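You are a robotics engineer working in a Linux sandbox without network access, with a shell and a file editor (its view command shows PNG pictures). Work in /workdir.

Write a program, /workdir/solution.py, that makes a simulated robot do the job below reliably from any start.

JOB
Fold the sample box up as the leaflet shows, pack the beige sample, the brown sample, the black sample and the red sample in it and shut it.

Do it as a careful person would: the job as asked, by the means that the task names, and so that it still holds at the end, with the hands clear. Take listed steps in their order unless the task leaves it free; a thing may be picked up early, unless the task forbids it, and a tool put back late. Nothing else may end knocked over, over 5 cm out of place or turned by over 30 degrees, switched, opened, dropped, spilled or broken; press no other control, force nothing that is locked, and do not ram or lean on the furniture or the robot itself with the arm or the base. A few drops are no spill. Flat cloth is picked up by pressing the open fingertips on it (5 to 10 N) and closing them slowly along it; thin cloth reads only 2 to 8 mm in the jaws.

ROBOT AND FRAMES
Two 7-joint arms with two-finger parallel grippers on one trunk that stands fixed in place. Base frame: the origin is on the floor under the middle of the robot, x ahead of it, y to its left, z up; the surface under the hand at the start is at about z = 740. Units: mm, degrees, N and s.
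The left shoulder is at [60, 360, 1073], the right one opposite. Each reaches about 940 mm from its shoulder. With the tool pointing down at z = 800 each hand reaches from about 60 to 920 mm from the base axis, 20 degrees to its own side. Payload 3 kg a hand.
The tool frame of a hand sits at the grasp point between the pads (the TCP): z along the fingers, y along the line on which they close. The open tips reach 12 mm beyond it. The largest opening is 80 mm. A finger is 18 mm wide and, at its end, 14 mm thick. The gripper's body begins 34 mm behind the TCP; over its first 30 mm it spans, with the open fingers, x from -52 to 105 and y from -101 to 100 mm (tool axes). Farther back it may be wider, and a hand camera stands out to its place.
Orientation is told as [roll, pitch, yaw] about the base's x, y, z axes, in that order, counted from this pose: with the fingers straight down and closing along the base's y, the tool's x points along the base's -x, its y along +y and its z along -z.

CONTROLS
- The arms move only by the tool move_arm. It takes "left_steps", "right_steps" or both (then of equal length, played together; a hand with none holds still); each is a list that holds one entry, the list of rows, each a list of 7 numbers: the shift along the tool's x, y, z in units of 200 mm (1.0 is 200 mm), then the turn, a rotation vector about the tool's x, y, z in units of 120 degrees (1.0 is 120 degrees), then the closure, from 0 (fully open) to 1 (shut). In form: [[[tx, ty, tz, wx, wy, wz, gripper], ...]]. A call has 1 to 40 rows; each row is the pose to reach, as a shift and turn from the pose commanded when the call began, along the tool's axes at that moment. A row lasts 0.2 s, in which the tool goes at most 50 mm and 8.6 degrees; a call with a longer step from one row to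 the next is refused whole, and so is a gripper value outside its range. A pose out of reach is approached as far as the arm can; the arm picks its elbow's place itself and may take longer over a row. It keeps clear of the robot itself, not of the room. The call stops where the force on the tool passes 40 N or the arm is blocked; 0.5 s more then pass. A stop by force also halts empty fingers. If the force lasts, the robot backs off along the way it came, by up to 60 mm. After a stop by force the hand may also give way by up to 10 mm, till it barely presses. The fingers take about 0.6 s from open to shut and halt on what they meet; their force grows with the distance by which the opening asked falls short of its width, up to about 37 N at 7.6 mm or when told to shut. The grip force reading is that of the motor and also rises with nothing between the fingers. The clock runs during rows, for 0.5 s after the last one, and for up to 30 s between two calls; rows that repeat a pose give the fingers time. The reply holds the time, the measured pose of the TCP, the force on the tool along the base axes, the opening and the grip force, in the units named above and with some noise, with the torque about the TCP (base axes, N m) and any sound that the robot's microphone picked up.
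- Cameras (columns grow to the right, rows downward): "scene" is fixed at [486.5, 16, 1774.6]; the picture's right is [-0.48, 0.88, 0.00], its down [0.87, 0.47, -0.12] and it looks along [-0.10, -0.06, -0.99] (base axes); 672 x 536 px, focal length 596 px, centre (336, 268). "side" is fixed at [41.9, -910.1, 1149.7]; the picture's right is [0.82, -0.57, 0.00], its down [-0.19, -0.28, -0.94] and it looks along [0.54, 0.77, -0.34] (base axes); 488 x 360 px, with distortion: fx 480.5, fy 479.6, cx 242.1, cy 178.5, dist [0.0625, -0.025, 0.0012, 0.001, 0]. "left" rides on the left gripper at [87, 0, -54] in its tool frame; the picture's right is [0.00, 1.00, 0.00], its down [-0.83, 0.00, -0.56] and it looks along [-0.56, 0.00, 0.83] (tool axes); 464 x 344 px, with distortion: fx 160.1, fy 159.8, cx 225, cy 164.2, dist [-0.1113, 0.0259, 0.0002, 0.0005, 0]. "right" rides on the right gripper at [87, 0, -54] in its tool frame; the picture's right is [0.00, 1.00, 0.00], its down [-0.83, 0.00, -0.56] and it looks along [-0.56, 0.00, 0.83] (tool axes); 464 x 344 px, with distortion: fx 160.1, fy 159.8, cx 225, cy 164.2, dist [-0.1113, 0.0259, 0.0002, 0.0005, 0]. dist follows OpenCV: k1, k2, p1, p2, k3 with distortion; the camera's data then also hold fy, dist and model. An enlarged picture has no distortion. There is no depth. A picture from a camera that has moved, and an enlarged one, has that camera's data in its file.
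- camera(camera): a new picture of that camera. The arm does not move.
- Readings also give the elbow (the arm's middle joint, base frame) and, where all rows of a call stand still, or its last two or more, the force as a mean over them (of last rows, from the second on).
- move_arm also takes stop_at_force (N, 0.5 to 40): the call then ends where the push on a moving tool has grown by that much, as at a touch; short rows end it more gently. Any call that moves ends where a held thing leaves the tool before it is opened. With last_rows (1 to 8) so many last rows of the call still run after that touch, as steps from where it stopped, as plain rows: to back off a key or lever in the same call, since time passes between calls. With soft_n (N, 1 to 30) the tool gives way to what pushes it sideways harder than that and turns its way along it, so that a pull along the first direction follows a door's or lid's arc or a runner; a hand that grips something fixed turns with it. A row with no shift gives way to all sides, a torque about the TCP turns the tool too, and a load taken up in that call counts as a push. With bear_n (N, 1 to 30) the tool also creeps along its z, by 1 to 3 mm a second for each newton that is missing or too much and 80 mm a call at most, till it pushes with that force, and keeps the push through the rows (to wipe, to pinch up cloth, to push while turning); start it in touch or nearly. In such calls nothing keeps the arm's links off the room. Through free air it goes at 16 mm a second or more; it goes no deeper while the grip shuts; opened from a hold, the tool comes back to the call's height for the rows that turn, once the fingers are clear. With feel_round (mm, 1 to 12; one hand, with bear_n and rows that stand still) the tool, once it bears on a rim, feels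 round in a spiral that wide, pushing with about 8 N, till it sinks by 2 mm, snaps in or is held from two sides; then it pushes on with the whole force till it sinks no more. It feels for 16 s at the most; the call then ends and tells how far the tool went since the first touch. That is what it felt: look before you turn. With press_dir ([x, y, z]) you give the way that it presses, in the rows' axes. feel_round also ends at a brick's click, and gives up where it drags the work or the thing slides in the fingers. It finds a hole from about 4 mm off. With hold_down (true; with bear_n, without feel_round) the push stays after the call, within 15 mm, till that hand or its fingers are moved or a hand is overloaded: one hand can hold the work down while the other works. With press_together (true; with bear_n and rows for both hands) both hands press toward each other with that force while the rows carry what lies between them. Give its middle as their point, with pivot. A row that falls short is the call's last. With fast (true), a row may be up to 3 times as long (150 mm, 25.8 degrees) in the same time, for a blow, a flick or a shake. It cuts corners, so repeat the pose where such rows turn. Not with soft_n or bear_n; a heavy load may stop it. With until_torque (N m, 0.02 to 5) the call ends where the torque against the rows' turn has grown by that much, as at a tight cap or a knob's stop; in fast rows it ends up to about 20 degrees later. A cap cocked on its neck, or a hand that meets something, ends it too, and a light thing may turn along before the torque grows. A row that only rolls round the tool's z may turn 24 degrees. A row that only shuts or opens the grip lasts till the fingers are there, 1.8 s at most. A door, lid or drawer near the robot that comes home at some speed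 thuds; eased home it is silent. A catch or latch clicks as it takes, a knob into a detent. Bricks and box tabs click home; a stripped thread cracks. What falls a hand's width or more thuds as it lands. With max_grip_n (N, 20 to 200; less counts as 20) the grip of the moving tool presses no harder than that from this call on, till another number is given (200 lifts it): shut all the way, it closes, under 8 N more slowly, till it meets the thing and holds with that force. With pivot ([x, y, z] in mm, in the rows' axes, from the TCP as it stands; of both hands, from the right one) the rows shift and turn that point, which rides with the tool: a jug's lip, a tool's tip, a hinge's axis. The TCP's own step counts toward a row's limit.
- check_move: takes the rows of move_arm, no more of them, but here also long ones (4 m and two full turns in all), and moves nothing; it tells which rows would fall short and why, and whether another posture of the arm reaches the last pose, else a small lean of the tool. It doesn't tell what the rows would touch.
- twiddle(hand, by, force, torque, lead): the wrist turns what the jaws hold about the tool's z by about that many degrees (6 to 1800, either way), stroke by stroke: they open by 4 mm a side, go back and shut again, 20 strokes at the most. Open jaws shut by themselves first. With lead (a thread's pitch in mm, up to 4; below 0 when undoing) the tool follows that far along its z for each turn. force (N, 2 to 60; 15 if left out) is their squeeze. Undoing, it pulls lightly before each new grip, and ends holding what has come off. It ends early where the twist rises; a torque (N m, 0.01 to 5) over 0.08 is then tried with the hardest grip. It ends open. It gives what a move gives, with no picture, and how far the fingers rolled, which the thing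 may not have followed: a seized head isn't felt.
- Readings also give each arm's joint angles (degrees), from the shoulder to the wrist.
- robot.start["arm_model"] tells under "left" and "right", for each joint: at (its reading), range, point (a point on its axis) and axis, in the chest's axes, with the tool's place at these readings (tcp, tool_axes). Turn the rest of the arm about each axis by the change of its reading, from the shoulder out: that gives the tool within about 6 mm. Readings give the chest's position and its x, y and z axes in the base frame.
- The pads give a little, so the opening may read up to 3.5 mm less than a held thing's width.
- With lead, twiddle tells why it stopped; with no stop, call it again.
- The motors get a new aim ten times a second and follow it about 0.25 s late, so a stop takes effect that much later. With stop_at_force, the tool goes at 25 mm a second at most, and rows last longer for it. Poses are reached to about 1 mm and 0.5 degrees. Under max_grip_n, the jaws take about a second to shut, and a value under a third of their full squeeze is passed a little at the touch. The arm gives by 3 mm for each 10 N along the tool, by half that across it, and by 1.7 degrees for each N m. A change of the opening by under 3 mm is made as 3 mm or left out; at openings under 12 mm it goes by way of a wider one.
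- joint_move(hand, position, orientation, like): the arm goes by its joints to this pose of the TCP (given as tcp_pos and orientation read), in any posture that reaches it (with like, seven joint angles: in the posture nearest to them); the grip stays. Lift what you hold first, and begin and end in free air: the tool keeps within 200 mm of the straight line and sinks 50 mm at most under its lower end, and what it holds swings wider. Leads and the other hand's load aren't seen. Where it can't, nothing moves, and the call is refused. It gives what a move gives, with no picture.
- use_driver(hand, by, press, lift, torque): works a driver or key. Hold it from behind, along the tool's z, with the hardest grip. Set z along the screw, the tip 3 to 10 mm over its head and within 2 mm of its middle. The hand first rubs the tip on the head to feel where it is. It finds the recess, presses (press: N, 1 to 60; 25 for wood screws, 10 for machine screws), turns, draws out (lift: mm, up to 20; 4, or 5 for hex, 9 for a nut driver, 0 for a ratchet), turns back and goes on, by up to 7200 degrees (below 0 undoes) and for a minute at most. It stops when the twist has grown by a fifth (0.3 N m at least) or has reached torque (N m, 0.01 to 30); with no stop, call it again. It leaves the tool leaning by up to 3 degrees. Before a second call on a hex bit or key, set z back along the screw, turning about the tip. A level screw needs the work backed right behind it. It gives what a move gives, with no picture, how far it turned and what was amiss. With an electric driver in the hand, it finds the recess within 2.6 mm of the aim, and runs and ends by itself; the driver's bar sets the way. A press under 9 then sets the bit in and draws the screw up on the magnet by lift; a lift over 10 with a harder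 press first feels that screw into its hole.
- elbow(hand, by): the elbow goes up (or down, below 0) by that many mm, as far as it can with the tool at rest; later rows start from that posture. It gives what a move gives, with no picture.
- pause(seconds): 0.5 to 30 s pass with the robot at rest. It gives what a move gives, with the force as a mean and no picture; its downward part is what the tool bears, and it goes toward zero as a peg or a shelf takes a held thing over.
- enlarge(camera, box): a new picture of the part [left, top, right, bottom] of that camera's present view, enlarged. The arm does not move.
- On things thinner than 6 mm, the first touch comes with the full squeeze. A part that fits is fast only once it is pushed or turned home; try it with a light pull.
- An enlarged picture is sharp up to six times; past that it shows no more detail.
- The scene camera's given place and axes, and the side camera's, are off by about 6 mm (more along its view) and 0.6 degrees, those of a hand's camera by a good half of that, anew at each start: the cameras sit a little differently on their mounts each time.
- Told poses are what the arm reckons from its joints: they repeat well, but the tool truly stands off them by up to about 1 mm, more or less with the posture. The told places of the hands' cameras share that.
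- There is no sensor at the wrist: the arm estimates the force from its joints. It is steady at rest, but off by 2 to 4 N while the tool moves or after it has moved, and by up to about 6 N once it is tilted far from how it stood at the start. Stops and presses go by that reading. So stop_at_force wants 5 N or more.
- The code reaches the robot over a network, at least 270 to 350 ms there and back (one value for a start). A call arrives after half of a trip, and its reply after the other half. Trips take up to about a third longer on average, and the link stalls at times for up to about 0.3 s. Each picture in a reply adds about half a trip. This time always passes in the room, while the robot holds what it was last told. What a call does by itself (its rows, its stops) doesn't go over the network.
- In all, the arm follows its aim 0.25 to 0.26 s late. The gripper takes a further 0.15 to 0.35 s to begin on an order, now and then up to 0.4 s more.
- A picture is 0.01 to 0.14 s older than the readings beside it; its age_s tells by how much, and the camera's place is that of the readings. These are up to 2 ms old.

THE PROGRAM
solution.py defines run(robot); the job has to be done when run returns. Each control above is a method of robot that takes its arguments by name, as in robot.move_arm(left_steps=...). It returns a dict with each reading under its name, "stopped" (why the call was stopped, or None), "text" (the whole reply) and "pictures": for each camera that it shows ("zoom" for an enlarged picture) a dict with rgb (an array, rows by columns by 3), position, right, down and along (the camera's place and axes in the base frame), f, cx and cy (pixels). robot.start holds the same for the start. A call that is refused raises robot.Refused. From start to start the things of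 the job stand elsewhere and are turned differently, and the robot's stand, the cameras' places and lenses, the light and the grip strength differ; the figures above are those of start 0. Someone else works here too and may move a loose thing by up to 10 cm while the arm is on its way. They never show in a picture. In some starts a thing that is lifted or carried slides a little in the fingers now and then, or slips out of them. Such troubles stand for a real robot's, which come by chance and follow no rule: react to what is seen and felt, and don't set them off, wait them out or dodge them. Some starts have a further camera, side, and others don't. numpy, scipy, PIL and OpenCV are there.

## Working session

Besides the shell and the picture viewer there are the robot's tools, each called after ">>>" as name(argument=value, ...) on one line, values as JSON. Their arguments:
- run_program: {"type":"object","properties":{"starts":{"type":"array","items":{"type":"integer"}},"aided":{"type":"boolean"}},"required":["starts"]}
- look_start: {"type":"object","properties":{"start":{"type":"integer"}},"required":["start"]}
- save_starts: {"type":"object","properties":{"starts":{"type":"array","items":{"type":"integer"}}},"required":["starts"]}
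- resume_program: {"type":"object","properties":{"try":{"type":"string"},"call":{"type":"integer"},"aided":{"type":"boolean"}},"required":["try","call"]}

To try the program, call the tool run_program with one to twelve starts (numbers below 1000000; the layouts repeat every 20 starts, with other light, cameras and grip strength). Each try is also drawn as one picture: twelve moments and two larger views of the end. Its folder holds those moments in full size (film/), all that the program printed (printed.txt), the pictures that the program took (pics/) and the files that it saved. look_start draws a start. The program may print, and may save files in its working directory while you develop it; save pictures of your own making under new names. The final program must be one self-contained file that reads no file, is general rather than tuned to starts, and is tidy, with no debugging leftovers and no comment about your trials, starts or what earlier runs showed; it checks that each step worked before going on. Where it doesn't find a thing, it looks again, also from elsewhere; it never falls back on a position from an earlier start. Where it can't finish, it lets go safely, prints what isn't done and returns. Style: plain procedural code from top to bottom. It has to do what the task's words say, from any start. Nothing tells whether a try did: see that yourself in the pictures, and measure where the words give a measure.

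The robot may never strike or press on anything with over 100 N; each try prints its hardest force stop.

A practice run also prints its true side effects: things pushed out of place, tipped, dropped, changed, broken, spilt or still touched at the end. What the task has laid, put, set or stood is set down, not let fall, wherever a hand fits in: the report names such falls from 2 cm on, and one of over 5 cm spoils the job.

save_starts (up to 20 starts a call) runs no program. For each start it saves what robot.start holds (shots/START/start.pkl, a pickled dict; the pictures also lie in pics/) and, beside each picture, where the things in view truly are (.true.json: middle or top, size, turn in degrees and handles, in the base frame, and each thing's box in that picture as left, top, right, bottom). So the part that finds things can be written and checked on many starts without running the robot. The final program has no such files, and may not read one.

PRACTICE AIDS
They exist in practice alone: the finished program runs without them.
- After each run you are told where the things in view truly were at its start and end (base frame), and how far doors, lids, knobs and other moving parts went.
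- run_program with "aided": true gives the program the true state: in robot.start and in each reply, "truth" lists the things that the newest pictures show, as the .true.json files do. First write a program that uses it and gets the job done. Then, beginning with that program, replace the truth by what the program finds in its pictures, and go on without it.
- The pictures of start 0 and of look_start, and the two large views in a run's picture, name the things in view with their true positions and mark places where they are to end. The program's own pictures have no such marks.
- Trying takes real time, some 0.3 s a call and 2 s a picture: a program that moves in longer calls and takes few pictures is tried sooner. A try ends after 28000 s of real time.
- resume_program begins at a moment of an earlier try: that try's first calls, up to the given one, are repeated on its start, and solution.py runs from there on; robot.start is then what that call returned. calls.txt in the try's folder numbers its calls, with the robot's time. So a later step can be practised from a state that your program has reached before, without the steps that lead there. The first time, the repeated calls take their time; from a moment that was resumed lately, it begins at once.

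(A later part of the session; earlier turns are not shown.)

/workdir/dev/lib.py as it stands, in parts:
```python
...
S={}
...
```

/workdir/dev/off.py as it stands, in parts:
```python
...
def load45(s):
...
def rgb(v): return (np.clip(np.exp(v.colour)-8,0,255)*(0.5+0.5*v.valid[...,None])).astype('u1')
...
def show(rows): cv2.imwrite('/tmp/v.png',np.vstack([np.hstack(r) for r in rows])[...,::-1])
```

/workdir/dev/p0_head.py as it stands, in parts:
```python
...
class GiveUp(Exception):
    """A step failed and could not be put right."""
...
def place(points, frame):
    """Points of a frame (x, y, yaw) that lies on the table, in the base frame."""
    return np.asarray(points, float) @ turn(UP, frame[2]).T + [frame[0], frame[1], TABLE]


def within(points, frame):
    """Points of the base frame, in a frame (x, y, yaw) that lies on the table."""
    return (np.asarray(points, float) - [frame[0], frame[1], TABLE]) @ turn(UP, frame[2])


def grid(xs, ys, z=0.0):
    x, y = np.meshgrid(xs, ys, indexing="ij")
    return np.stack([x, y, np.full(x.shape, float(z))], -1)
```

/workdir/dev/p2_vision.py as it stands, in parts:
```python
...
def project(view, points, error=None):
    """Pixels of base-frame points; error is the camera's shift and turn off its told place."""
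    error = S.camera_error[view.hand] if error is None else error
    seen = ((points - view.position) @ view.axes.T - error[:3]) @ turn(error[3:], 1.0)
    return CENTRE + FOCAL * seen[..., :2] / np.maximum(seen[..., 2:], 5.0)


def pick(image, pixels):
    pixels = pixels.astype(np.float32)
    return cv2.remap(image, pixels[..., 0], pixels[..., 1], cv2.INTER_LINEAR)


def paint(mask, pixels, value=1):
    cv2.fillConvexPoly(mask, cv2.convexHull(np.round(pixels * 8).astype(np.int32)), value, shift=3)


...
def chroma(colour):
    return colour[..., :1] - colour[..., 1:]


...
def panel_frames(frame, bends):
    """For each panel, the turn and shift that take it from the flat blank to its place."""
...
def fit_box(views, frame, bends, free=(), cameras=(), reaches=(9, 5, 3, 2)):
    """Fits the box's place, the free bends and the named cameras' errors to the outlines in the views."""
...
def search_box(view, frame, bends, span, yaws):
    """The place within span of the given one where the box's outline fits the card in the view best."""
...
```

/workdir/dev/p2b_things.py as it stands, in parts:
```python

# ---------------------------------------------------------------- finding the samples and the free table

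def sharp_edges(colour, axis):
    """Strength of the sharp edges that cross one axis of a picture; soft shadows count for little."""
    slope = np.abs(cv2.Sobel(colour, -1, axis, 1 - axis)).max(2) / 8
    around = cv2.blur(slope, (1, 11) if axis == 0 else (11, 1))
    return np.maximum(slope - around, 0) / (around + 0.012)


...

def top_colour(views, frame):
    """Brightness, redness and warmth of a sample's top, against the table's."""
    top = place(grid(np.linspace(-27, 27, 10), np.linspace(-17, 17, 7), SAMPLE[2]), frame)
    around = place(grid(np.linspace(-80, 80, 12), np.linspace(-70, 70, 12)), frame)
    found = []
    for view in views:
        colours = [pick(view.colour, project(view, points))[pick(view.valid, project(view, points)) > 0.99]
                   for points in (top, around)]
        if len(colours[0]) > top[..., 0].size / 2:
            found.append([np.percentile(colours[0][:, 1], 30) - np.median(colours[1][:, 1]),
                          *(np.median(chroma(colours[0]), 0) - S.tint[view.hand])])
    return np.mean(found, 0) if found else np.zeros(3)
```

View /tmp/v.png

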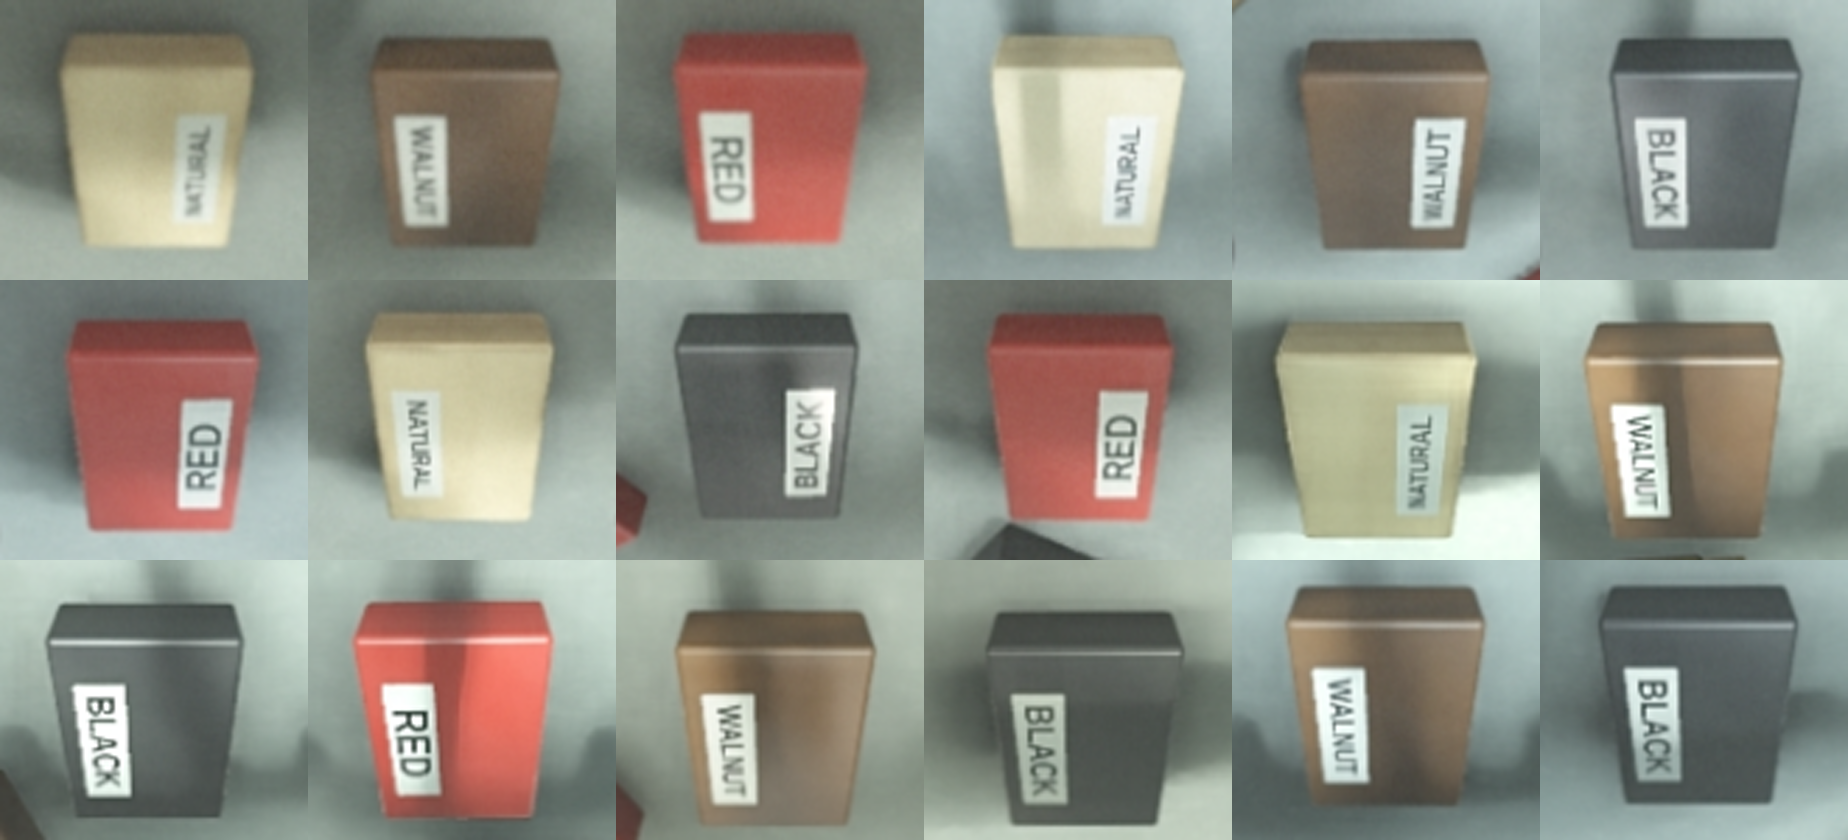

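```bash
cd /workdir && python3 - <<'E'
s=open('dev/p2b_things.py').read()
a=s.index('def sharp_edges'); b=s.index('def top_colour')
s=s[:a]+'''def band(image, axis, first, last):
    """Each pixel's mean over the pixels from first to last steps further along an axis."""
    steps = np.arange(-np.ceil(max(abs(first), abs(last))), np.ceil(max(abs(first), abs(last))) + 1)
    kernel = np.clip(np.minimum(steps - min(first, last), max(first, last) - steps) + 1, 0, 1)
    kernel = (kernel / kernel.sum()).astype(np.float32)
    return cv2.filter2D(image, -1, kernel[:, None] if axis == 0 else kernel[None], borderType=cv2.BORDER_CONSTANT)


def outer_edges(view, ticks, frame):
    """For each way out of a block that stands square to the frame: where its outline may run, and where
    the view can tell.  A side that faces the camera ends at its foot, any other at its top."""
    eye, slopes, valid = within(view.position, frame), [], []
    for height in (0.5, SAMPLE[2] - 0.5):
        pixels = project(view, place(grid(ticks, ticks, height), frame))
        colour = pick(view.colour, pixels)
        slopes.append([np.sqrt(cv2.Sobel(colour, -1, axis, 1 - axis) ** 2 @ np.ones(3, np.float32)) / 8
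                       for axis in (0, 1)])
        valid.append(pick(view.valid, pixels))
    edges = {}
    for axis, way in WAYS:
        facing = np.expand_dims(way * (eye[axis] - ticks) > 0, 1 - axis)
        slope, seen = np.where(facing, slopes[0][axis], slopes[1][axis]), np.where(facing, *valid)
        beyond = band(slope, axis, 3 * way, 6 * way)
        crest = slope / (cv2.dilate(slope, np.ones((5, 1) if axis == 0 else (1, 5))) + 1e-4)
        edges[axis, way] = np.clip((slope - beyond) / (beyond + 0.02), 0, 1) * crest ** 2 * seen, seen
    return edges


def find_samples(views, middle, span, step):
    """Blocks of a sample's size within span of middle, the most likely first."""
    ticks = np.arange(-int(span / step), int(span / step) + 1) * step
    found = []
    for yaw in np.arange(0, 90, 2.5 * step):
        frame = (*middle, yaw)
        edges = [outer_edges(view, ticks, frame) for view in views]
        edges = {key: sum(e[key][0] for e in edges) / np.maximum(sum(e[key][1] for e in edges), 1) for key in WAYS}
        for size, quarter in ((SAMPLE[:2], 0), (SAMPLE[1::-1], 90)):
            score = 1
            for axis, way in WAYS:
                run, out = 0.42 * size[1 - axis] / step, way * size[axis] / 2 / step
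                score = score * band(band(edges[axis, way], 1 - axis, -run, run), axis, out, out)
            for i, j in np.argwhere((score == cv2.dilate(score, np.ones((15, 15)))) & (score > 0.02)):
                found.append((score[i, j], np.array([*place([ticks[i], ticks[j], 0], frame)[:2], yaw + quarter])))
    samples = []
    for score, frame in sorted(found, key=lambda item: -item[0]):
        if all(np.linalg.norm(frame[:2] - other.frame[:2]) > 40 for other in samples):
            samples.append(SimpleNamespace(frame=frame, score=score, colour=top_colour(views, frame)))
    return samples


'''+s[b:]
s=s.replace('def band(','WAYS = [(axis, way) for axis in (0, 1) for way in (1, -1)]\n\n\ndef band(').replace('free table\n\nWAYS','free table\n\nWAYS')
open('dev/p2b_things.py','w').write(s)
E
python3 /tmp/t.py | sed 's/array//g; s/  */ /g; s/) \[[^]]*\]/)/g'
```

```text
1 [ 0.1 -0.69 -2.63 0. 0.48 -0.01 -1.28 -6.48 -4.29 -1.3 0.41 -0.51] 3.0s
 survey 0.34 d(-3,-1,-2) | 0.16 d(1,0,3) | 0.15 X[330. 472.] | 0.09 d(-2,-1,-3) | 0.08 d(-4,-2,9) | 0.05 X[381. 481.] | 0.03 X[ 233. -177.]
 hover110 0.43 d(-2,-1,-0) | 0.04 X[ 393. -126.] | 0.03 X[ 455. -128.] 0.9s
 hover35 0.18 d(-3,-0,-0) 1.1s
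 hover110 0.18 d(-0,1,-2) | 0.15 d(-1,1,-0) | 0.02 X[404. 34.] 1.0s
 hover35 0.07 d(0,1,-2) | 0.03 X[328. 156.] 1.0s
 hover110 0.30 d(-2,-2,0) 1.0s
 hover35 0.11 d(-5,-4,-2) 0.9s
3 [-0.85 0.56 -1.7 0.16 0.09 0.45 2.61 3.6 -1.06 0.14 -0.03 0.05] 2.5s
 survey 0.28 d(-0,1,0) | 0.16 d(1,-1,-2) | 0.12 d(0,1,-2) | 0.11 d(0,-2,1) | 0.05 X[ 984. -147.] | 0.03 X[ 294. -194.] | 0.02 X[296. -68.]
 hover110 0.32 d(1,1,-2) | 0.06 d(0,0,6) | 0.02 d(-2,8,-20) 0.8s
 hover35 0.14 d(1,0,1) | 0.08 d(0,0,6) 1.0s
 hover110 0.20 d(1,0,-2) | 0.04 X[283. 149.] | 0.02 X[293. 27.] 0.9s
 hover35 0.10 d(-1,2,0) 0.8s
 hover110 0.35 d(1,0,0) 0.8s
 hover35 0.07 d(3,-10,0) 0.9s
 hover110 0.27 d(1,1,0) | 0.02 X[454. 33.] 0.8s
 hover35 0.06 d(1,1,-2) 0.9s
5 [ 1.14 -0.42 -7.03 -0.27 0.14 -0.11 5.54 -0.81 -3.27 -0.45 0.06 -0.04] 2.4s
 survey 0.34 d(-1,1,0) | 0.19 d(-1,1,2) | 0.17 d(-0,-1,1) | 0.14 X[332. 472.] | 0.10 d(-1,-4,0) | 0.06 X[394. 474.] | 0.03 X[ 286. -139.]
 hover110 0.27 d(-1,-1,-0) 0.9s
 hover35 0.32 d(-1,-0,-0) 1.0s
 hover110 0.24 d(1,1,0) | 0.23 d(0,1,1) | 0.08 d(6,-5,0) | 0.07 d(-1,0,-0) 0.9s
 hover35 0.30 d(1,1,1) 1.0s
 hover110 0.39 d(-1,-1,0) | 0.16 d(-1,-0,4) | 0.05 d(-3,-18,0) 1.0s
 hover35 0.16 d(-0,-0,1) | 0.15 d(-1,0,0) 1.1s
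11 [ 0.23 -0.4 0.78 0.39 0.32 0.34 1.94 2.44 -3.19 -0.27 0.12 -0.05] 2.5s
 survey 0.41 d(-0,-1,-2) | 0.20 d(-1,-1,2) | 0.13 d(-0,-2,0) | 0.12 d(-0,-1,2) | 0.03 X[749. 557.] | 0.03 X[ 292. -190.] | 0.03 X[394. 14.]
 hover110 0.35 d(1,-1,-0) | 0.08 d(-0,-1,-3) | 0.02 d(13,15,88) 0.9s
 hover35 0.20 d(1,-2,-0) 0.9s
 hover110 0.51 d(-1,-0,0) | 0.34 d(-1,1,-0) 0.9s
 hover35 0.49 d(-1,0,-0) | 0.33 d(-3,-12,0) 1.0s
 hover110 0.45 d(-1,1,-0) | 0.25 d(-0,-1,0) | 0.17 d(-0,0,-0) | 0.11 d(-1,0,-2) 0.9s
 hover35 0.12 d(2,11,2) | 0.06 d(-1,-1,2) | 0.02 X[604. 287.] 0.9s
 hover110 0.45 d(-1,-0,0) | 0.19 d(-1,-0,2) 0.8s
 hover35 0.23 d(-1,-2,0) 1.0s
12 [-2.82 -3.48 0.37 0.02 0.44 -0.2 3.69 -3.11 2.58 -0.5 -0.25 -0.23] 2.7s
 survey 0.35 d(-1,-2,0) | 0.13 d(1,-0,-3) | 0.12 X[985. -80.] | 0.12 d(-1,0,3) | 0.11 d(-0,-2,-1) | 0.03 X[729. 560.] | 0.03 X[ 934. -129.]
 hover110 0.28 d(-1,-1,0) | 0.25 d(-1,-0,-0) | 0.16 d(-0,2,0) | 0.02 X[434. 15.] 0.8s
 hover35 0.68 d(-1,0,-0) | 0.28 d(0,0,0) 0.9s
 hover110 0.23 d(1,-1,0) 1.0s
 hover35 0.10 d(2,4,0) 1.1s
19 [ 0.88 4.49 2.78 0.27 -0.31 -0.05 1.99 -0.4 9.37 -0.13 0.26 -0.08] 2.8s
 survey 0.22 d(-0,0,2) | 0.22 d(-2,-1,-1) | 0.13 d(-1,0,0) | 0.12 d(2,-3,2) | 0.06 X[806. 432.] | 0.04 X[934. 432.] | 0.04 X[859. 431.]
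 hover110 0.64 d(-2,-1,-0) | 0.04 X[478. 125.] | 0.03 X[494. 199.] 0.8s
 hover35 0.25 d(-2,-2,-0) 0.9s
 hover110 0.22 d(1,-1,-0) | 0.03 d(0,0,4) 0.8s
 hover35 0.04 d(-6,8,-0) 0.9s
```

```bash
cd /workdir && cat > /tmp/t2.py <<'E'
exec(open('/workdir/dev/off.py').read())
rows=[]
for s,k in ((3,9),(19,7),(11,9),(1,9)):
    V,T=load45(s); v=V[k]; ticks=np.arange(-70,71)*1.; yaw=np.degrees(np.arctan2(-v.pose[1][1,0],-v.pose[1][0,0])); fr=(*v.pose[0][:2],yaw)
    E=outer_edges(v,ticks,fr); o=pick(rgb(v),project(v,place(grid(ticks,ticks,17.5),fr)))
    rows.append([cv2.resize(x,None,fx=2.5,fy=2.5,interpolation=0) for x in [o]+[np.repeat((E[w][0]*255).astype('u1')[...,None],3,2) for w in WAYS]])
show(rows)
E
python3 /tmp/t2.py
```

```text
(no output)
```

View /tmp/v.png

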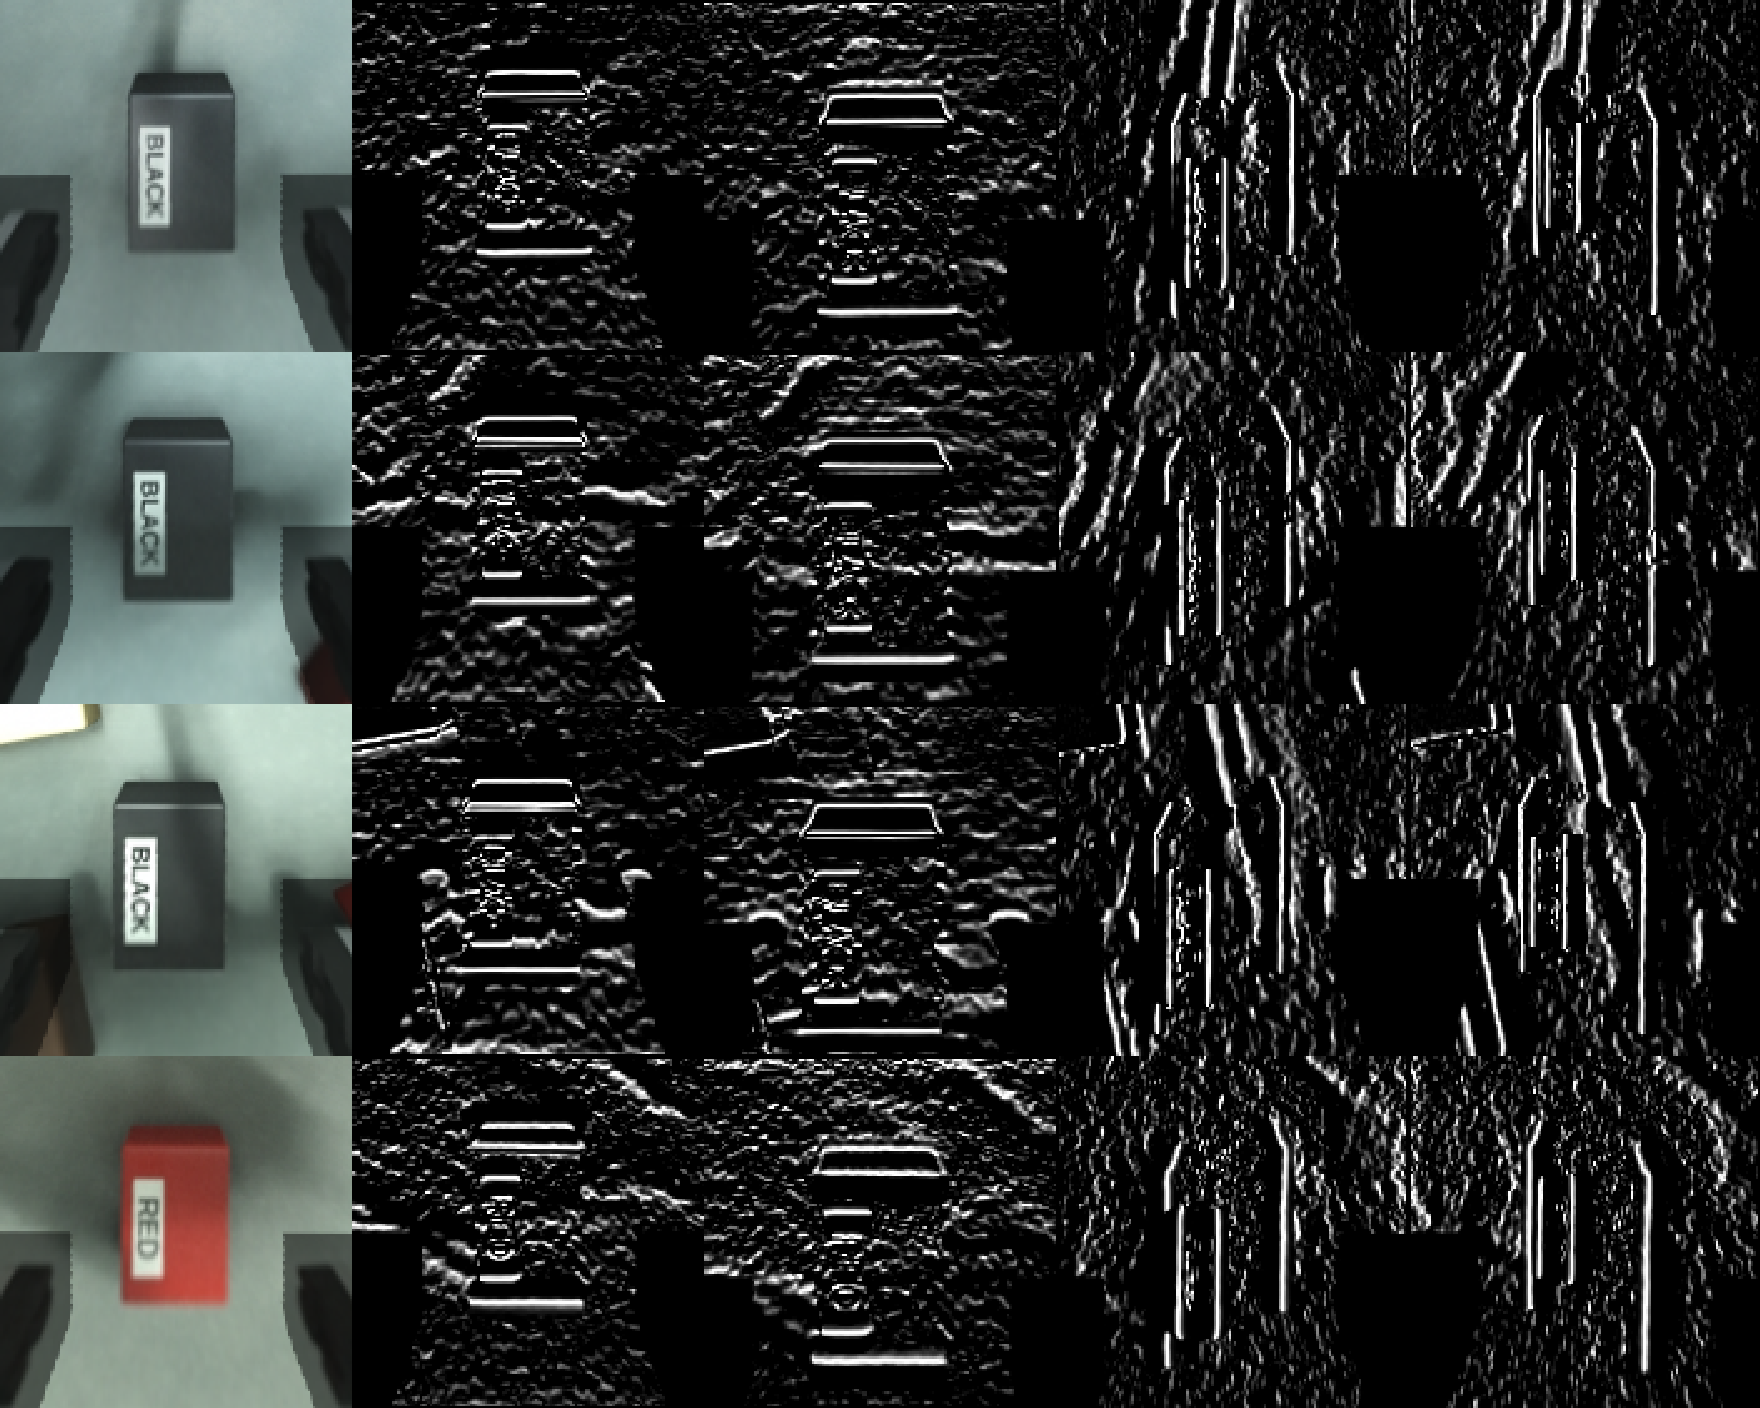

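```bash
cd /workdir && python3 - <<'E'
s=open('dev/p2b_things.py').read()
s=s.replace("edges[axis, way] = np.clip((slope - beyond) / (beyond + 0.02), 0, 1) * crest ** 2 * seen, seen",
"""sharp = np.clip((slope - beyond - 0.01) / (beyond + 0.025), 0, 1) * crest ** 2 * seen
        edges[axis, way] = 1.5 * band(sharp, axis, -0.8, 0.8), seen""")
s=s.replace("way * size[axis] / 2 / step","way * (size[axis] / 2 - 0.7) / step")
open('dev/p2b_things.py','w').write(s)
E
python3 /tmp/t.py | sed 's/array//g; s/  */ /g; s/) \[[^]]*\]/)/g; s/ [0-9.]*s$//'
```

```text
1 [ 0.1 -0.69 -2.63 0. 0.48 -0.01 -1.28 -6.48 -4.29 -1.3 0.41 -0.51]
 survey 0.97 d(-3,-1,-2) | 0.54 d(1,0,3) | 0.41 d(-4,-1,-1) | 0.36 X[330. 472.] | 0.30 d(-2,-1,-3) | 0.07 X[ 233. -177.] | 0.06 X[918. 472.]
 hover110 0.97 d(-2,-1,-0) | 0.03 d(-1,-4,-14)
 hover35 0.94 d(-3,-0,-0)
 hover110 0.52 d(-0,1,-2) | 0.33 d(-1,1,-0)
 hover35 0.74 d(-0,2,0)
 hover110 1.20 d(-2,-2,0)
 hover35 0.95 d(-2,-2,0)
3 [-0.85 0.56 -1.7 0.16 0.09 0.45 2.61 3.6 -1.06 0.14 -0.03 0.05]
 survey 0.75 d(0,-1,0) | 0.56 d(1,-1,-2) | 0.39 d(-1,-4,-2) | 0.32 d(0,0,1) | 0.10 X[ 981. -145.] | 0.05 X[412. 529.] | 0.04 X[775. 525.]
 hover110 0.51 d(1,1,-2) | 0.29 d(0,0,6) | 0.04 d(-3,8,-20)
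 hover35 0.59 d(1,1,-2) | 0.30 d(0,0,6)
 hover110 0.67 d(1,0,0) | 0.03 X[275. 159.] | 0.02 d(-7,-1,24)
 hover35 0.43 d(1,0,0)
 hover110 0.54 d(2,0,0)
 hover35 0.52 d(1,0,-2)
 hover110 1.10 d(1,1,0)
 hover35 0.67 d(1,1,0)
5 [ 1.14 -0.42 -7.03 -0.27 0.14 -0.11 5.54 -0.81 -3.27 -0.45 0.06 -0.04]
 survey 0.94 d(-2,-1,0) | 0.53 d(-1,1,2) | 0.42 d(-2,-0,1) | 0.41 d(-3,-2,0) | 0.25 X[330. 472.] | 0.05 X[ 506. -104.] | 0.04 X[293. -80.]
 hover110 0.69 d(-1,-1,-0)
 hover35 0.77 d(-1,-0,-0)
 hover110 1.72 d(1,1,0) | 0.34 d(2,2,2) | 0.29 d(-0,2,1) | 0.17 d(0,2,-0)
 hover35 0.59 d(0,1,1)
 hover110 1.18 d(-1,-1,-2) | 1.09 d(-1,-1,0) | 0.10 d(-2,-5,-12)
 hover35 0.92 d(-0,-0,1) | 0.82 d(-2,-0,0)
11 [ 0.23 -0.4 0.78 0.39 0.32 0.34 1.94 2.44 -3.19 -0.27 0.12 -0.05]
 survey 1.24 d(-0,-1,-2) | 0.47 d(-0,-1,2) | 0.46 d(-1,-1,2) | 0.37 d(2,-2,0) | 0.06 X[ 292. -190.] | 0.05 X[749. 557.] | 0.04 X[ 912. -159.]
 hover110 0.97 d(-0,-1,-0) | 0.42 d(1,-1,-0)
 hover35 0.36 d(1,-2,-0)
 hover110 0.68 d(-1,-0,0) | 0.41 d(-1,0,-0) | 0.02 X[506. 93.]
 hover35 0.69 d(-1,-0,0) | 0.39 d(-1,0,-0)
 hover110 1.33 d(-1,0,0) | 0.70 d(-1,1,-0) | 0.63 d(-0,1,0) | 0.43 d(-0,0,-0)
 hover35 0.42 d(-2,-0,-0) | 0.13 d(-1,-0,-0)
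 hover110 0.97 d(-1,-0,0) | 0.44 d(-1,-0,2)
 hover35 0.61 d(-2,-1,0)
12 [-2.82 -3.48 0.37 0.02 0.44 -0.2 3.69 -3.11 2.58 -0.5 -0.25 -0.23]
 survey 1.07 d(-1,-2,0) | 0.41 d(-1,0,3) | 0.40 d(-2,-1,-1) | 0.35 d(1,-0,-3) | 0.18 X[985. -80.] | 0.07 X[338. 532.] | 0.05 X[731. 560.]
 hover110 1.11 d(-1,-1,0) | 0.90 d(-0,2,0) | 0.31 d(-1,1,-0)
 hover35 0.58 d(-1,0,-0) | 0.51 d(0,0,0)
 hover110 0.58 d(-0,-1,0)
 hover35 0.31 d(1,-1,0)
19 [ 0.88 4.49 2.78 0.27 -0.31 -0.05 1.99 -0.4 9.37 -0.13 0.26 -0.08]
 survey 0.89 d(-2,-1,-1) | 0.52 d(2,-3,2) | 0.44 d(-0,0,2) | 0.44 d(-1,0,0) | 0.08 X[808. 431.] | 0.06 X[859. 431.] | 0.06 X[958. 431.]
 hover110 0.82 d(-2,-1,-0) | 0.06 X[479. 124.]
 hover35 0.77 d(-2,-2,-0)
 hover110 0.56 d(1,-1,-0) | 0.37 d(-0,1,2)
 hover35 0.36 d(1,-0,-0)
```

```bash
cd /workdir && cat >> dev/p2b_things.py <<'E'


CELL = 4.0
MAP = grid(np.arange(150, 1050, CELL), np.arange(-750, 600, CELL), TABLE)


def disc(radius):
    return cv2.getStructuringElement(cv2.MORPH_ELLIPSE, (2 * int(radius / CELL) + 1,) * 2)


def map_table(views):
    """Finds the table top as the smooth stretch of its tint round the blank, and the leaflet as the
    large gap in that stretch."""
    blank = np.zeros(MAP.shape[:2], np.uint8)
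    for name, (axes, origin) in list(panel_frames(S.box, {}).items())[1:]:
        paint(blank, (CORNERS[name] @ axes.T + origin - MAP[0, 0])[:, 1::-1] / CELL)
    blank, bare = cv2.dilate(blank, disc(24)), np.zeros_like(blank)
    for view in views:
        colour = cv2.GaussianBlur(view.colour, (0, 0), 1)
        slope = np.hypot(cv2.Sobel(colour, -1, 1, 0), cv2.Sobel(colour, -1, 0, 1)).max(2) / 8
        plain = (slope < 0.04) & (np.abs(chroma(colour) - S.tint[view.hand]) < [0.05, 0.07]).all(2)
        plain = (pick(plain * view.valid, project(view, MAP)) > 0.5).astype(np.uint8)
        count, labels, stats, _ = cv2.connectedComponentsWithStats(cv2.morphologyEx(plain, cv2.MORPH_OPEN, disc(8)))
        for label in range(1, count):
            if stats[label, cv2.CC_STAT_AREA] * CELL ** 2 > 150 ** 2 and blank[labels == label].any():
                bare[labels == label] = 1
    if not bare.any():
        raise GiveUp("the table top was not found")
    top = np.zeros_like(bare)
    paint(top, np.argwhere(bare)[:, ::-1])
    hidden = cv2.morphologyEx(top & ~(bare | blank) & 1, cv2.MORPH_OPEN, disc(16))
    _, labels, stats, _ = cv2.connectedComponentsWithStats(hidden)
    behind = MAP[..., 0] > S.box[0] + 100
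    sizes = np.bincount(labels[behind & (labels > 0)], minlength=1)
    leaflet = (labels == sizes.argmax()) & (labels > 0)
    S.to_edge = cv2.distanceTransform(top, cv2.DIST_L2, 5) * CELL
    S.to_leaflet = cv2.distanceTransform((~leaflet).astype(np.uint8), cv2.DIST_L2, 5) * CELL
    S.dbg = bare, top, leaflet


def room(distances, points):
    """Looks points of the base frame up in one of the table's distance maps."""
    cells = np.round((np.asarray(points)[..., :2] - MAP[0, 0, :2]) / CELL).astype(int)
    cells = np.clip(cells, 0, np.array(distances.shape) - 1)
    return distances[cells[..., 0], cells[..., 1]]
E
cat > /tmp/t2.py <<'E'
exec(open('/workdir/dev/off.py').read())
t=[]
for s in (1,3,5,11,12,19):
    V,T=load45(s); S.box=max([fit_box([v],search_box(v,(500,-180,0),{},260,np.arange(-60,61,3)),{}) for v in V[1:4:2]],key=lambda f:f.hits).frame
    map_table(V[:4]); bare,top,leaf=S.dbg
    im=np.stack([bare*200+top*50,top*120,leaf*255],-1).astype('u1')
    l=[t for t in T if t['name']=='leaflet']
    if l:
        l=l[0]; a=np.radians(l['yaw']); d=np.array([np.cos(a),np.sin(a)]); n=np.array([-d[1],d[0]]); c=np.array(l['centre'][:2])-96.5*n
        cv2.line(im,*[tuple(((c+k*d-MAP[0,0,:2])/CELL).astype(int)[::-1].tolist()) for k in(-210,210)],(255,255,255),1)
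    print(s,MAP[top>0][:,0].min(),MAP[top>0][:,1].max()); t.append(cv2.resize(im,None,fx=1.6,fy=1.6))
show([t[:3],t[3:]])
E
python3 /tmp/t2.py
```

```text
1 226.0 434.0
3 258.0 490.0
5 230.0 438.0
11 330.0 490.0
12 282.0 498.0
19 530.0 394.0
```

View /tmp/v.png

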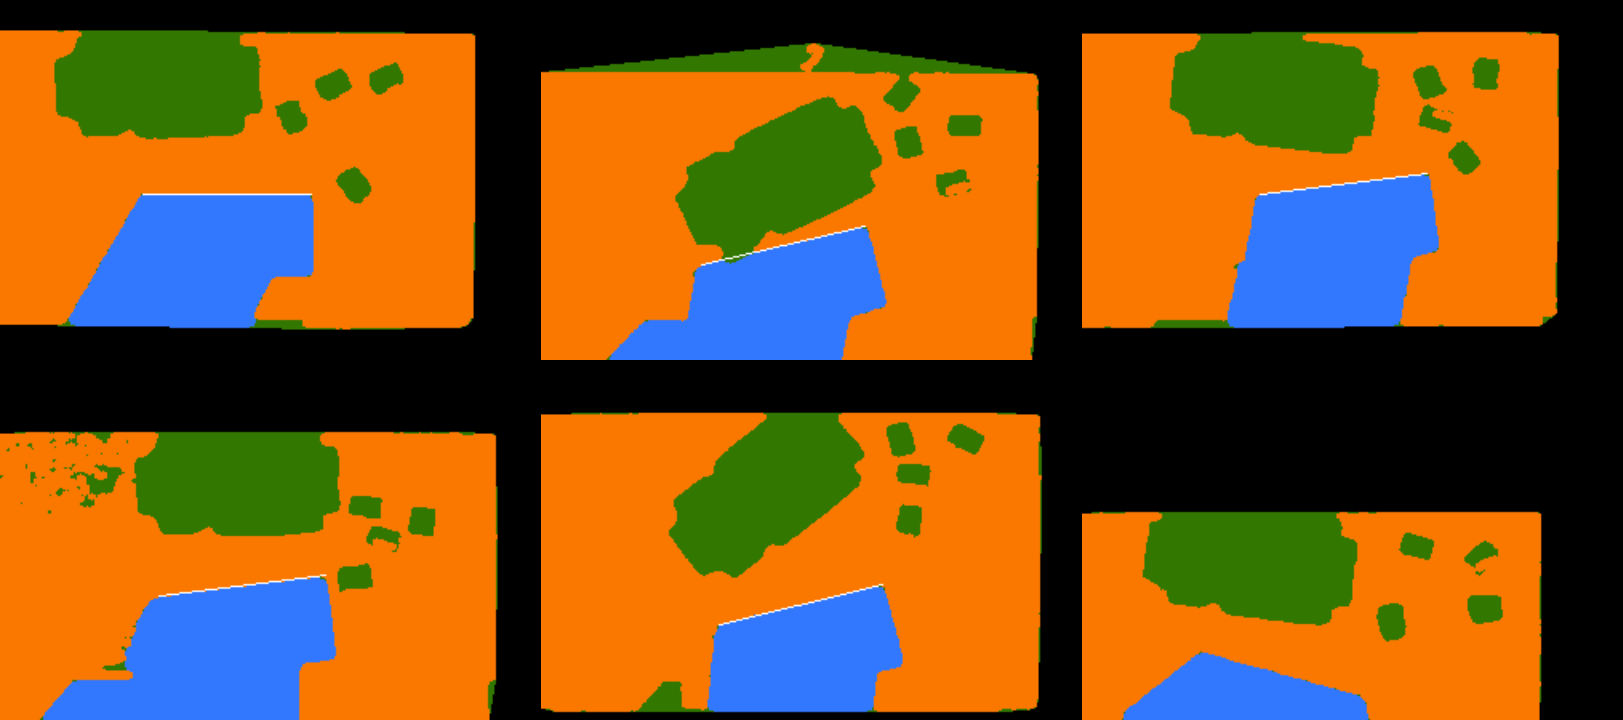

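```bash
cd /workdir && cat runs/*/log.txt 2>/dev/null | awk -F'|' 'NF>=3{print $3}' | sed -E 's/[0-9]+(\.[0-9]+)?/N/g; s/(left|right)/H/g' | sort | uniq -c | sort -rn | cut -c1-260 | head -20; echo; sed -E 's/err\[[^]]*\] //g; s/ +/ /g' runs/032_start18/log.txt | cut -c1-175 | sed -n '1,12p;27,58p'
```

```text
   1010  
     38  stopped in row N (H hand): the force on the tool changed by as much as was asked; the 
     24  stopped in row N (H hand): the force on the tool changed by as much as was asked; the c
     16  stopped in row N (H hand): the force on the tool passed its limit at N N (the reading
      8  stopped in row N (H hand): the force on the tool passed its limit at N N (the readings
      2  stopped in row N (H hand): the held thing H the tool; the commanded pose is now the 
      2  stopped in row N (H hand): the force on the tool passed its limit at N N (the readings are from after the stop); the commanded pose is now the measured one
      2  stopped in row N (H hand): the force on the tool changed by as much as was asked; the c heard: click, click
      2   taken
      1  stopped in row N (H hand): the force on the tool passed its limit at N N (the readings the H wrist leant on something, up to N N
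      1  stopped in row N (H hand): the force on the tool passed its limit at N N (the readings the H forearm leant on something, up to N N
      1  stopped in row N (H hand): the force on the tool passed its limit at N N (the readings H hand out of reach, approached as far as the arm can: row N (row N: the arm would meet the other arm; short by N mm and N degrees)
      1  stopped in row N (H hand): the force on the tool passed its limit at N N (the readin
      1  stopped in row N (H hand): the force on the tool changed by as much as was asked; the
      1  stopped in row N (H hand): the arm was blocked (hand on something outside); the command the H wrist leant on something, up to N N
      1  stopped in row N (H hand): the arm was blocked (hand on something outside); the command the H forearm leant on something, up to N N
      1  stopped in row N (H hand): the arm was blocked (hand on something outside); the command
      1   heard: click, click

[1] over 89.2 L F[-3.9 1.4 27.3] R tip[154.9 -55.6 3.3] F[ 0.2 -0.4 -0.2] w0.0 g19 | box[0. 0. 1.] dy0 tilt0 | 
[2] table 91.3 L F[-3.8 1.2 27.2] R tip[154.3 -55.5 1.3] F[ 0.2 -0.3 0.1] w0.0 g19 | box[0. 0. 1.] dy0 tilt0 | stopped in row 6 (right hand): the force on the tool changed by 
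[3] p1 95.3 L F[-5.6 1.4 28.3] R tip[131.2 -56.9 32.7] F[ 9.6 -2. 1.9] w0.0 g19 | sF=42 box[-2. 0. 1.] dy-1 tilt0 | 
[4] rel 97.6 L F[-5.4 1.1 28. ] R tip[151.4 -54.9 4.2] F[2. 0.9 1.6] w0.0 g19 | sF=17 box[-2. 0. 1.] dy-1 tilt0 | 
[5] p2 101.2 L F[-5.5 1.2 28.2] R tip[110.3 -55.1 35.7] F[ 4.3 1. -1. ] w0.0 g19 | sF=75 box[-2. 0. 1.] dy-1 tilt0 | 
[6] top 104.8 L F[-5. 1. 27.6] R tip[ 70.8 -54.8 23.6] F[ 4.2 -0.7 11.7] w0.0 g19 | sF=140 efF=-10 ebF=-10 box[-2. 0. 1.] dy-1 tilt0 | 
[7] pause 113.6 L F[-4.9 0.9 27.5] R F[ 3.3 -0.5 9.7] | sF=143 efF=-20 ebF=-20 box[-2. 0. 1.] dy-1 tilt0 | 
[8] rel 116.3 L F[-5.3 1.5 28.1] R tip[126.3 -55.2 80.7] F[ 0.1 -0.5 -1.1] w0.0 g19 | sF=85 efF=-7 ebF=-7 box[-2. 0. 1.] dy-1 tilt0 | 
[9] over 119.6 L F[-4.2 0.9 27.5] R tip[-153.9 -55.9 4.1] F[ 1.5 -0.4 1.8] w0.0 g20 | sF=85 efF=-7 box[-2. 0. 1.] dy-1 tilt0 | 
[10] table 121.4 L F[-4.2 1.3 27.6] R tip[-154.2 -56.5 1.6] F[ 1.2 -1.7 1. ] w0.0 g19 | sF=85 efF=-7 box[-2. 0. 1.] dy-1 tilt0 | stopped in row 5 (right hand): the force on th
[11] p1 125.3 L F[-0.3 1. 27.5] R tip[-131.8 -56.6 30.4] F[-11.2 -7.6 3. ] w0.0 g19 | sF=85 sN=39 efF=-7 box[3. 1. 1.] dy1 tilt0 | 
[12] rel 127.6 L F[-0.8 0.9 28.1] R tip[-151.8 -55. 4. ] F[ 1.5 -0.6 0.7] w0.0 g18 | sF=85 sN=15 efF=-7 box[3. 1. 1.] dy1 tilt0 | 
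[27] away 174.4 L tip[ 0.5 199.2 100.5] F[-0.2 -0.9 -1.6] w79.9 g0 R F[ 0.8 -1.1 -0.9] | sF=74 efF=-7 ebF=85 ebN=84 box[-1. 0. 1.] dy0 tilt0 | 
[28] jm 177.4 L tip[ 79.6 129.9 99.9] F[ 1.1 0.9 -2.4] w79.9 g0 R F[ 0.6 0.6 -0.2] | sF=74 efF=-7 ebF=85 ebN=84 box[0. 0. 1.] dy0 tilt0 | 
[29] grip 179.4 L tip[ 79.5 130. 100. ] F[ 1.2 1. -2.4] w36.0 g0 R F[ 0.6 0.6 -0.2] | sF=74 efF=-7 ebF=85 ebN=84 box[0. 0. 1.] dy0 tilt0 | 
[30] jm 182.2 L F[ 1. -0.1 -1.8] R tip[ 0.2 -100. 99.8] F[ 0.7 -0.5 0.5] w36.0 g0 | sF=74 sN=76 efF=-7 ebF=85 ebN=84 box[0. 0. 1.] dy0 tilt0 | 
[31] grip 184.2 L F[ 1.1 -0.2 -1.8] R tip[ 0.1 -99.6 99.7] F[ 1. -0.3 0.4] w79.9 g0 | sF=74 sN=76 efF=-7 ebF=85 ebN=84 box[0. 0. 1.] dy0 tilt0 | 
[32] low 185.7 L F[-0.2 0. -3.1] R tip[ -0.3 -99.3 8.8] F[-0.2 -0.3 1.5] w79.9 g0 | sF=74 sN=76 efF=-7 ebF=85 ebN=84 box[0. 0. 1.] dy0 tilt0 | 
[33] in 187.6 L F[-0.1 0.5 -3. ] R tip[ 0.5 -100.2 4.4] F[-3.7 -5.2 22.9] w79.6 g0 | sF=74 sN=76 efF=-7 ebF=85 ebN=84 box[0. 0. 1.] dy0 tilt0 | 
[34] bear 189.3 L F[-0.2 0.5 -3. ] R tip[ 0.6 -100.2 4.3] F[-4.6 -6. 28.2] w79.6 g0 | sF=74 sN=76 efF=-7 ebF=85 ebN=84 box[0. 0. 1.] dy0 tilt0 | 
[35] ease 191.0 L F[-0.1 0.5 -3. ] R tip[ 0.5 -100.2 4.4] F[-1.7 -2.2 28.9] w79.6 g0 | sF=74 sN=76 efF=-7 ebF=85 ebN=84 box[0. 0. 1.] dy0 tilt0 | 
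[36] at ear 192.7 L tip[ 90.9 122.4 13. ] F[-0.7 0. -0.5] w36.0 g0 R F[-2. -2.4 29.5] | sF=74 sN=76 efF=-7 ebF=85 ebN=84 box[0. 0. 1.] dy0 tilt0 | 
[37] ear1 196.6 L tip[25.2 88.5 22.5] F[ 0.4 1.3 -0.2] w36.0 g0 R F[-1. -1.7 28. ] | sF=80 efF=89 efN=-12 ebF=85 ebN=84 box[0. 0. 1.] dy0 tilt0 | 
[38] eartop 200.1 L tip[43. 55.4 22.2] F[-2.2 1.3 -1.6] w36.0 g0 R F[-1.4 -2. 28.8] | sF=73 sN=76 efF=154 ebF=85 ebN=84 box[0. 0. 1.] dy0 tilt0 | 
[39] rel 202.5 L tip[23.9 86.5 80. ] F[ 0.7 1. -3.6] w36.0 g0 R F[-1.4 -2.3 29.1] | sF=73 sN=76 efF=84 ebF=85 ebN=84 box[0. 0. 1.] dy0 tilt0 | 
[40] at ear 204.9 L tip[-90.9 122.1 13. ] F[-1. 0.1 -0.9] w36.0 g0 R F[-1.7 -1.4 28.9] | sF=73 sN=76 efN=-12 ebF=85 ebN=84 box[0. 0. 1.] dy0 tilt0 | 
[41] ear1 208.9 L tip[-25.6 87.9 22.2] F[-0.9 0.7 -1.4] w36.0 g0 R F[-1.5 -2. 28.5] | sN=81 efF=84 efN=90 ebF=85 ebN=84 box[0. 0. 1.] dy0 tilt0 | 
[42] eartop 212.4 L tip[-43.7 55.3 22.3] F[ 0.8 0.5 -2.7] w36.0 g0 R F[-1.7 -2.1 29.1] | sN=75 efF=84 efN=154 ebF=85 ebN=84 box[0. 0. 1.] dy0 tilt0 | 
[43] rel 214.7 L tip[-25. 86.8 79.9] F[ 0.6 -0.7 -2.1] w36.0 g0 R F[-1.7 -2.3 29.3] | sN=75 efF=84 efN=84 ebF=85 ebN=84 box[0. 0. 1.] dy0 tilt0 | 
[44] at side 216.4 L tip[-94.2 51.9 33.8] F[-0.6 -0.2 -0.2] w36.0 g0 R F[-2. -1.7 27.6] | sF=73 sN=75 efN=84 ebF=85 ebN=84 box[0. 0. 1.] dy0 tilt0 | 
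[45] nudge 218.5 L tip[-70.6 51.9 33.8] F[-1.3 0.8 -1.5] w36.0 g0 R F[-1.1 -1.7 26.7] | sF=73 sN=90 efN=84 ebF=85 ebN=84 box[0. 0. 1.] dy0 tilt0 | 
[46] rel 220.5 L tip[-84.4 52.4 79.7] F[ 0.4 1.7 -1.4] w36.0 g0 R F[-1.4 -2.1 27.1] | sF=73 sN=87 efN=84 ebF=85 ebN=84 box[0. 0. 1.] dy0 tilt0 | 
[47] at side 222.8 L tip[93.6 51.7 32.8] F[ 0.1 0.1 -1. ] w36.0 g0 R F[-1.5 -1.8 28.6] | sF=73 sN=87 efF=84 ebF=85 ebN=84 box[0. 0. 1.] dy0 tilt0 | 
[48] nudge 225.0 L tip[69.6 51.4 33. ] F[ 0.7 1.7 -1.9] w36.0 g0 R F[-1.6 -2. 29.1] | sF=90 efF=84 efN=84 ebF=85 ebN=84 box[0. 0. 1.] dy0 tilt0 | 
[49] rel 226.9 L tip[83.4 52.1 80. ] F[-0.6 0.5 -1.7] w36.0 g0 R F[-1.6 -2.4 28.8] | sF=85 sN=87 efF=84 ebF=85 ebN=84 box[0. 0. 1.] dy0 tilt0 | 
[50] away 229.4 L tip[ 59.8 199.3 99.5] F[ 0.2 -0.3 -0.6] w36.0 g0 R F[ 0. 0. 28.5] | sF=85 sN=87 efF=84 ebF=85 ebN=84 box[0. 0. 1.] dy0 tilt0 | 
[51] jm 232.6 L tip[ 45.1 229.3 99.9] F[ 0.3 -0.3 -1.4] w36.0 g0 R F[-0. -0.1 28.4] | sF=85 sN=87 ebF=85 ebN=84 box[0. 0. 1.] dy0 tilt0 | 
[52] grip 234.7 L tip[ 44.8 229.5 99.9] F[ 0.8 -0.1 -1.7] w0.0 g19 R F[ 0.1 0.1 28.2] | sF=85 sN=87 ebF=85 ebN=84 box[0. 0. 1.] dy0 tilt0 | 
[53] over 236.9 L tip[ 45.4 204.9 3.9] F[ 0.1 -1. -1.3] w0.0 g19 R F[-1.7 -2. 29.2] | sF=85 sN=87 efF=84 ebF=85 ebN=84 box[0. 0. 1.] dy0 tilt0 | 
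[54] table 238.8 L tip[ 45. 204.4 1.2] F[-0.5 -0.2 -1.3] w0.0 g19 R F[-1.6 -1.9 29. ] | sF=85 sN=87 efF=84 ebF=85 ebN=84 box[0. 0. 1.] dy0 tilt0 | stopped in row 5 (left hand)
[55] p1 243.5 L tip[ 46.6 167.3 52.6] F[-0. 5.6 0.9] w0.0 g19 R F[-1.1 -2.5 26.6] | sF=85 sN=87 efF=84 ebF=85 ebN=84 fw=5 top=41 in=15 box[-0. -1. 1.] dy-1 tilt0 | 
[56] rel 246.3 L tip[ 45.6 154.7 20.6] F[ 0.5 0.2 -1.2] w79.9 g0 R F[-1.5 -1.6 29. ] | sN=87 efF=84 efN=84 ebF=85 ebN=84 top=17 box[-0. -1. 1.] dy-1 tilt0 | 
[57] hook 254.2 L tip[58.7 45. 85.8] F[-0.2 2.2 2.3] w79.9 g0 R F[-1.3 -2. 28.7] | sF=83 sN=85 efF=87 ebF=85 ebN=84 fw=75 top=33 in=8 box[ 1. -1. 1.] dy-1 tilt0 | 
[58] rel 257.2 L tip[ 58.7 118.8 124.7] F[ 1.7 0.8 -2.3] w79.9 g0 R F[-1.2 -1.8 28.5] | sF=83 sN=85 efF=84 ebF=85 ebN=84 fw=40 top=19 in=3 box[ 1. -1. 1.] dy-1 tilt0 | 
```

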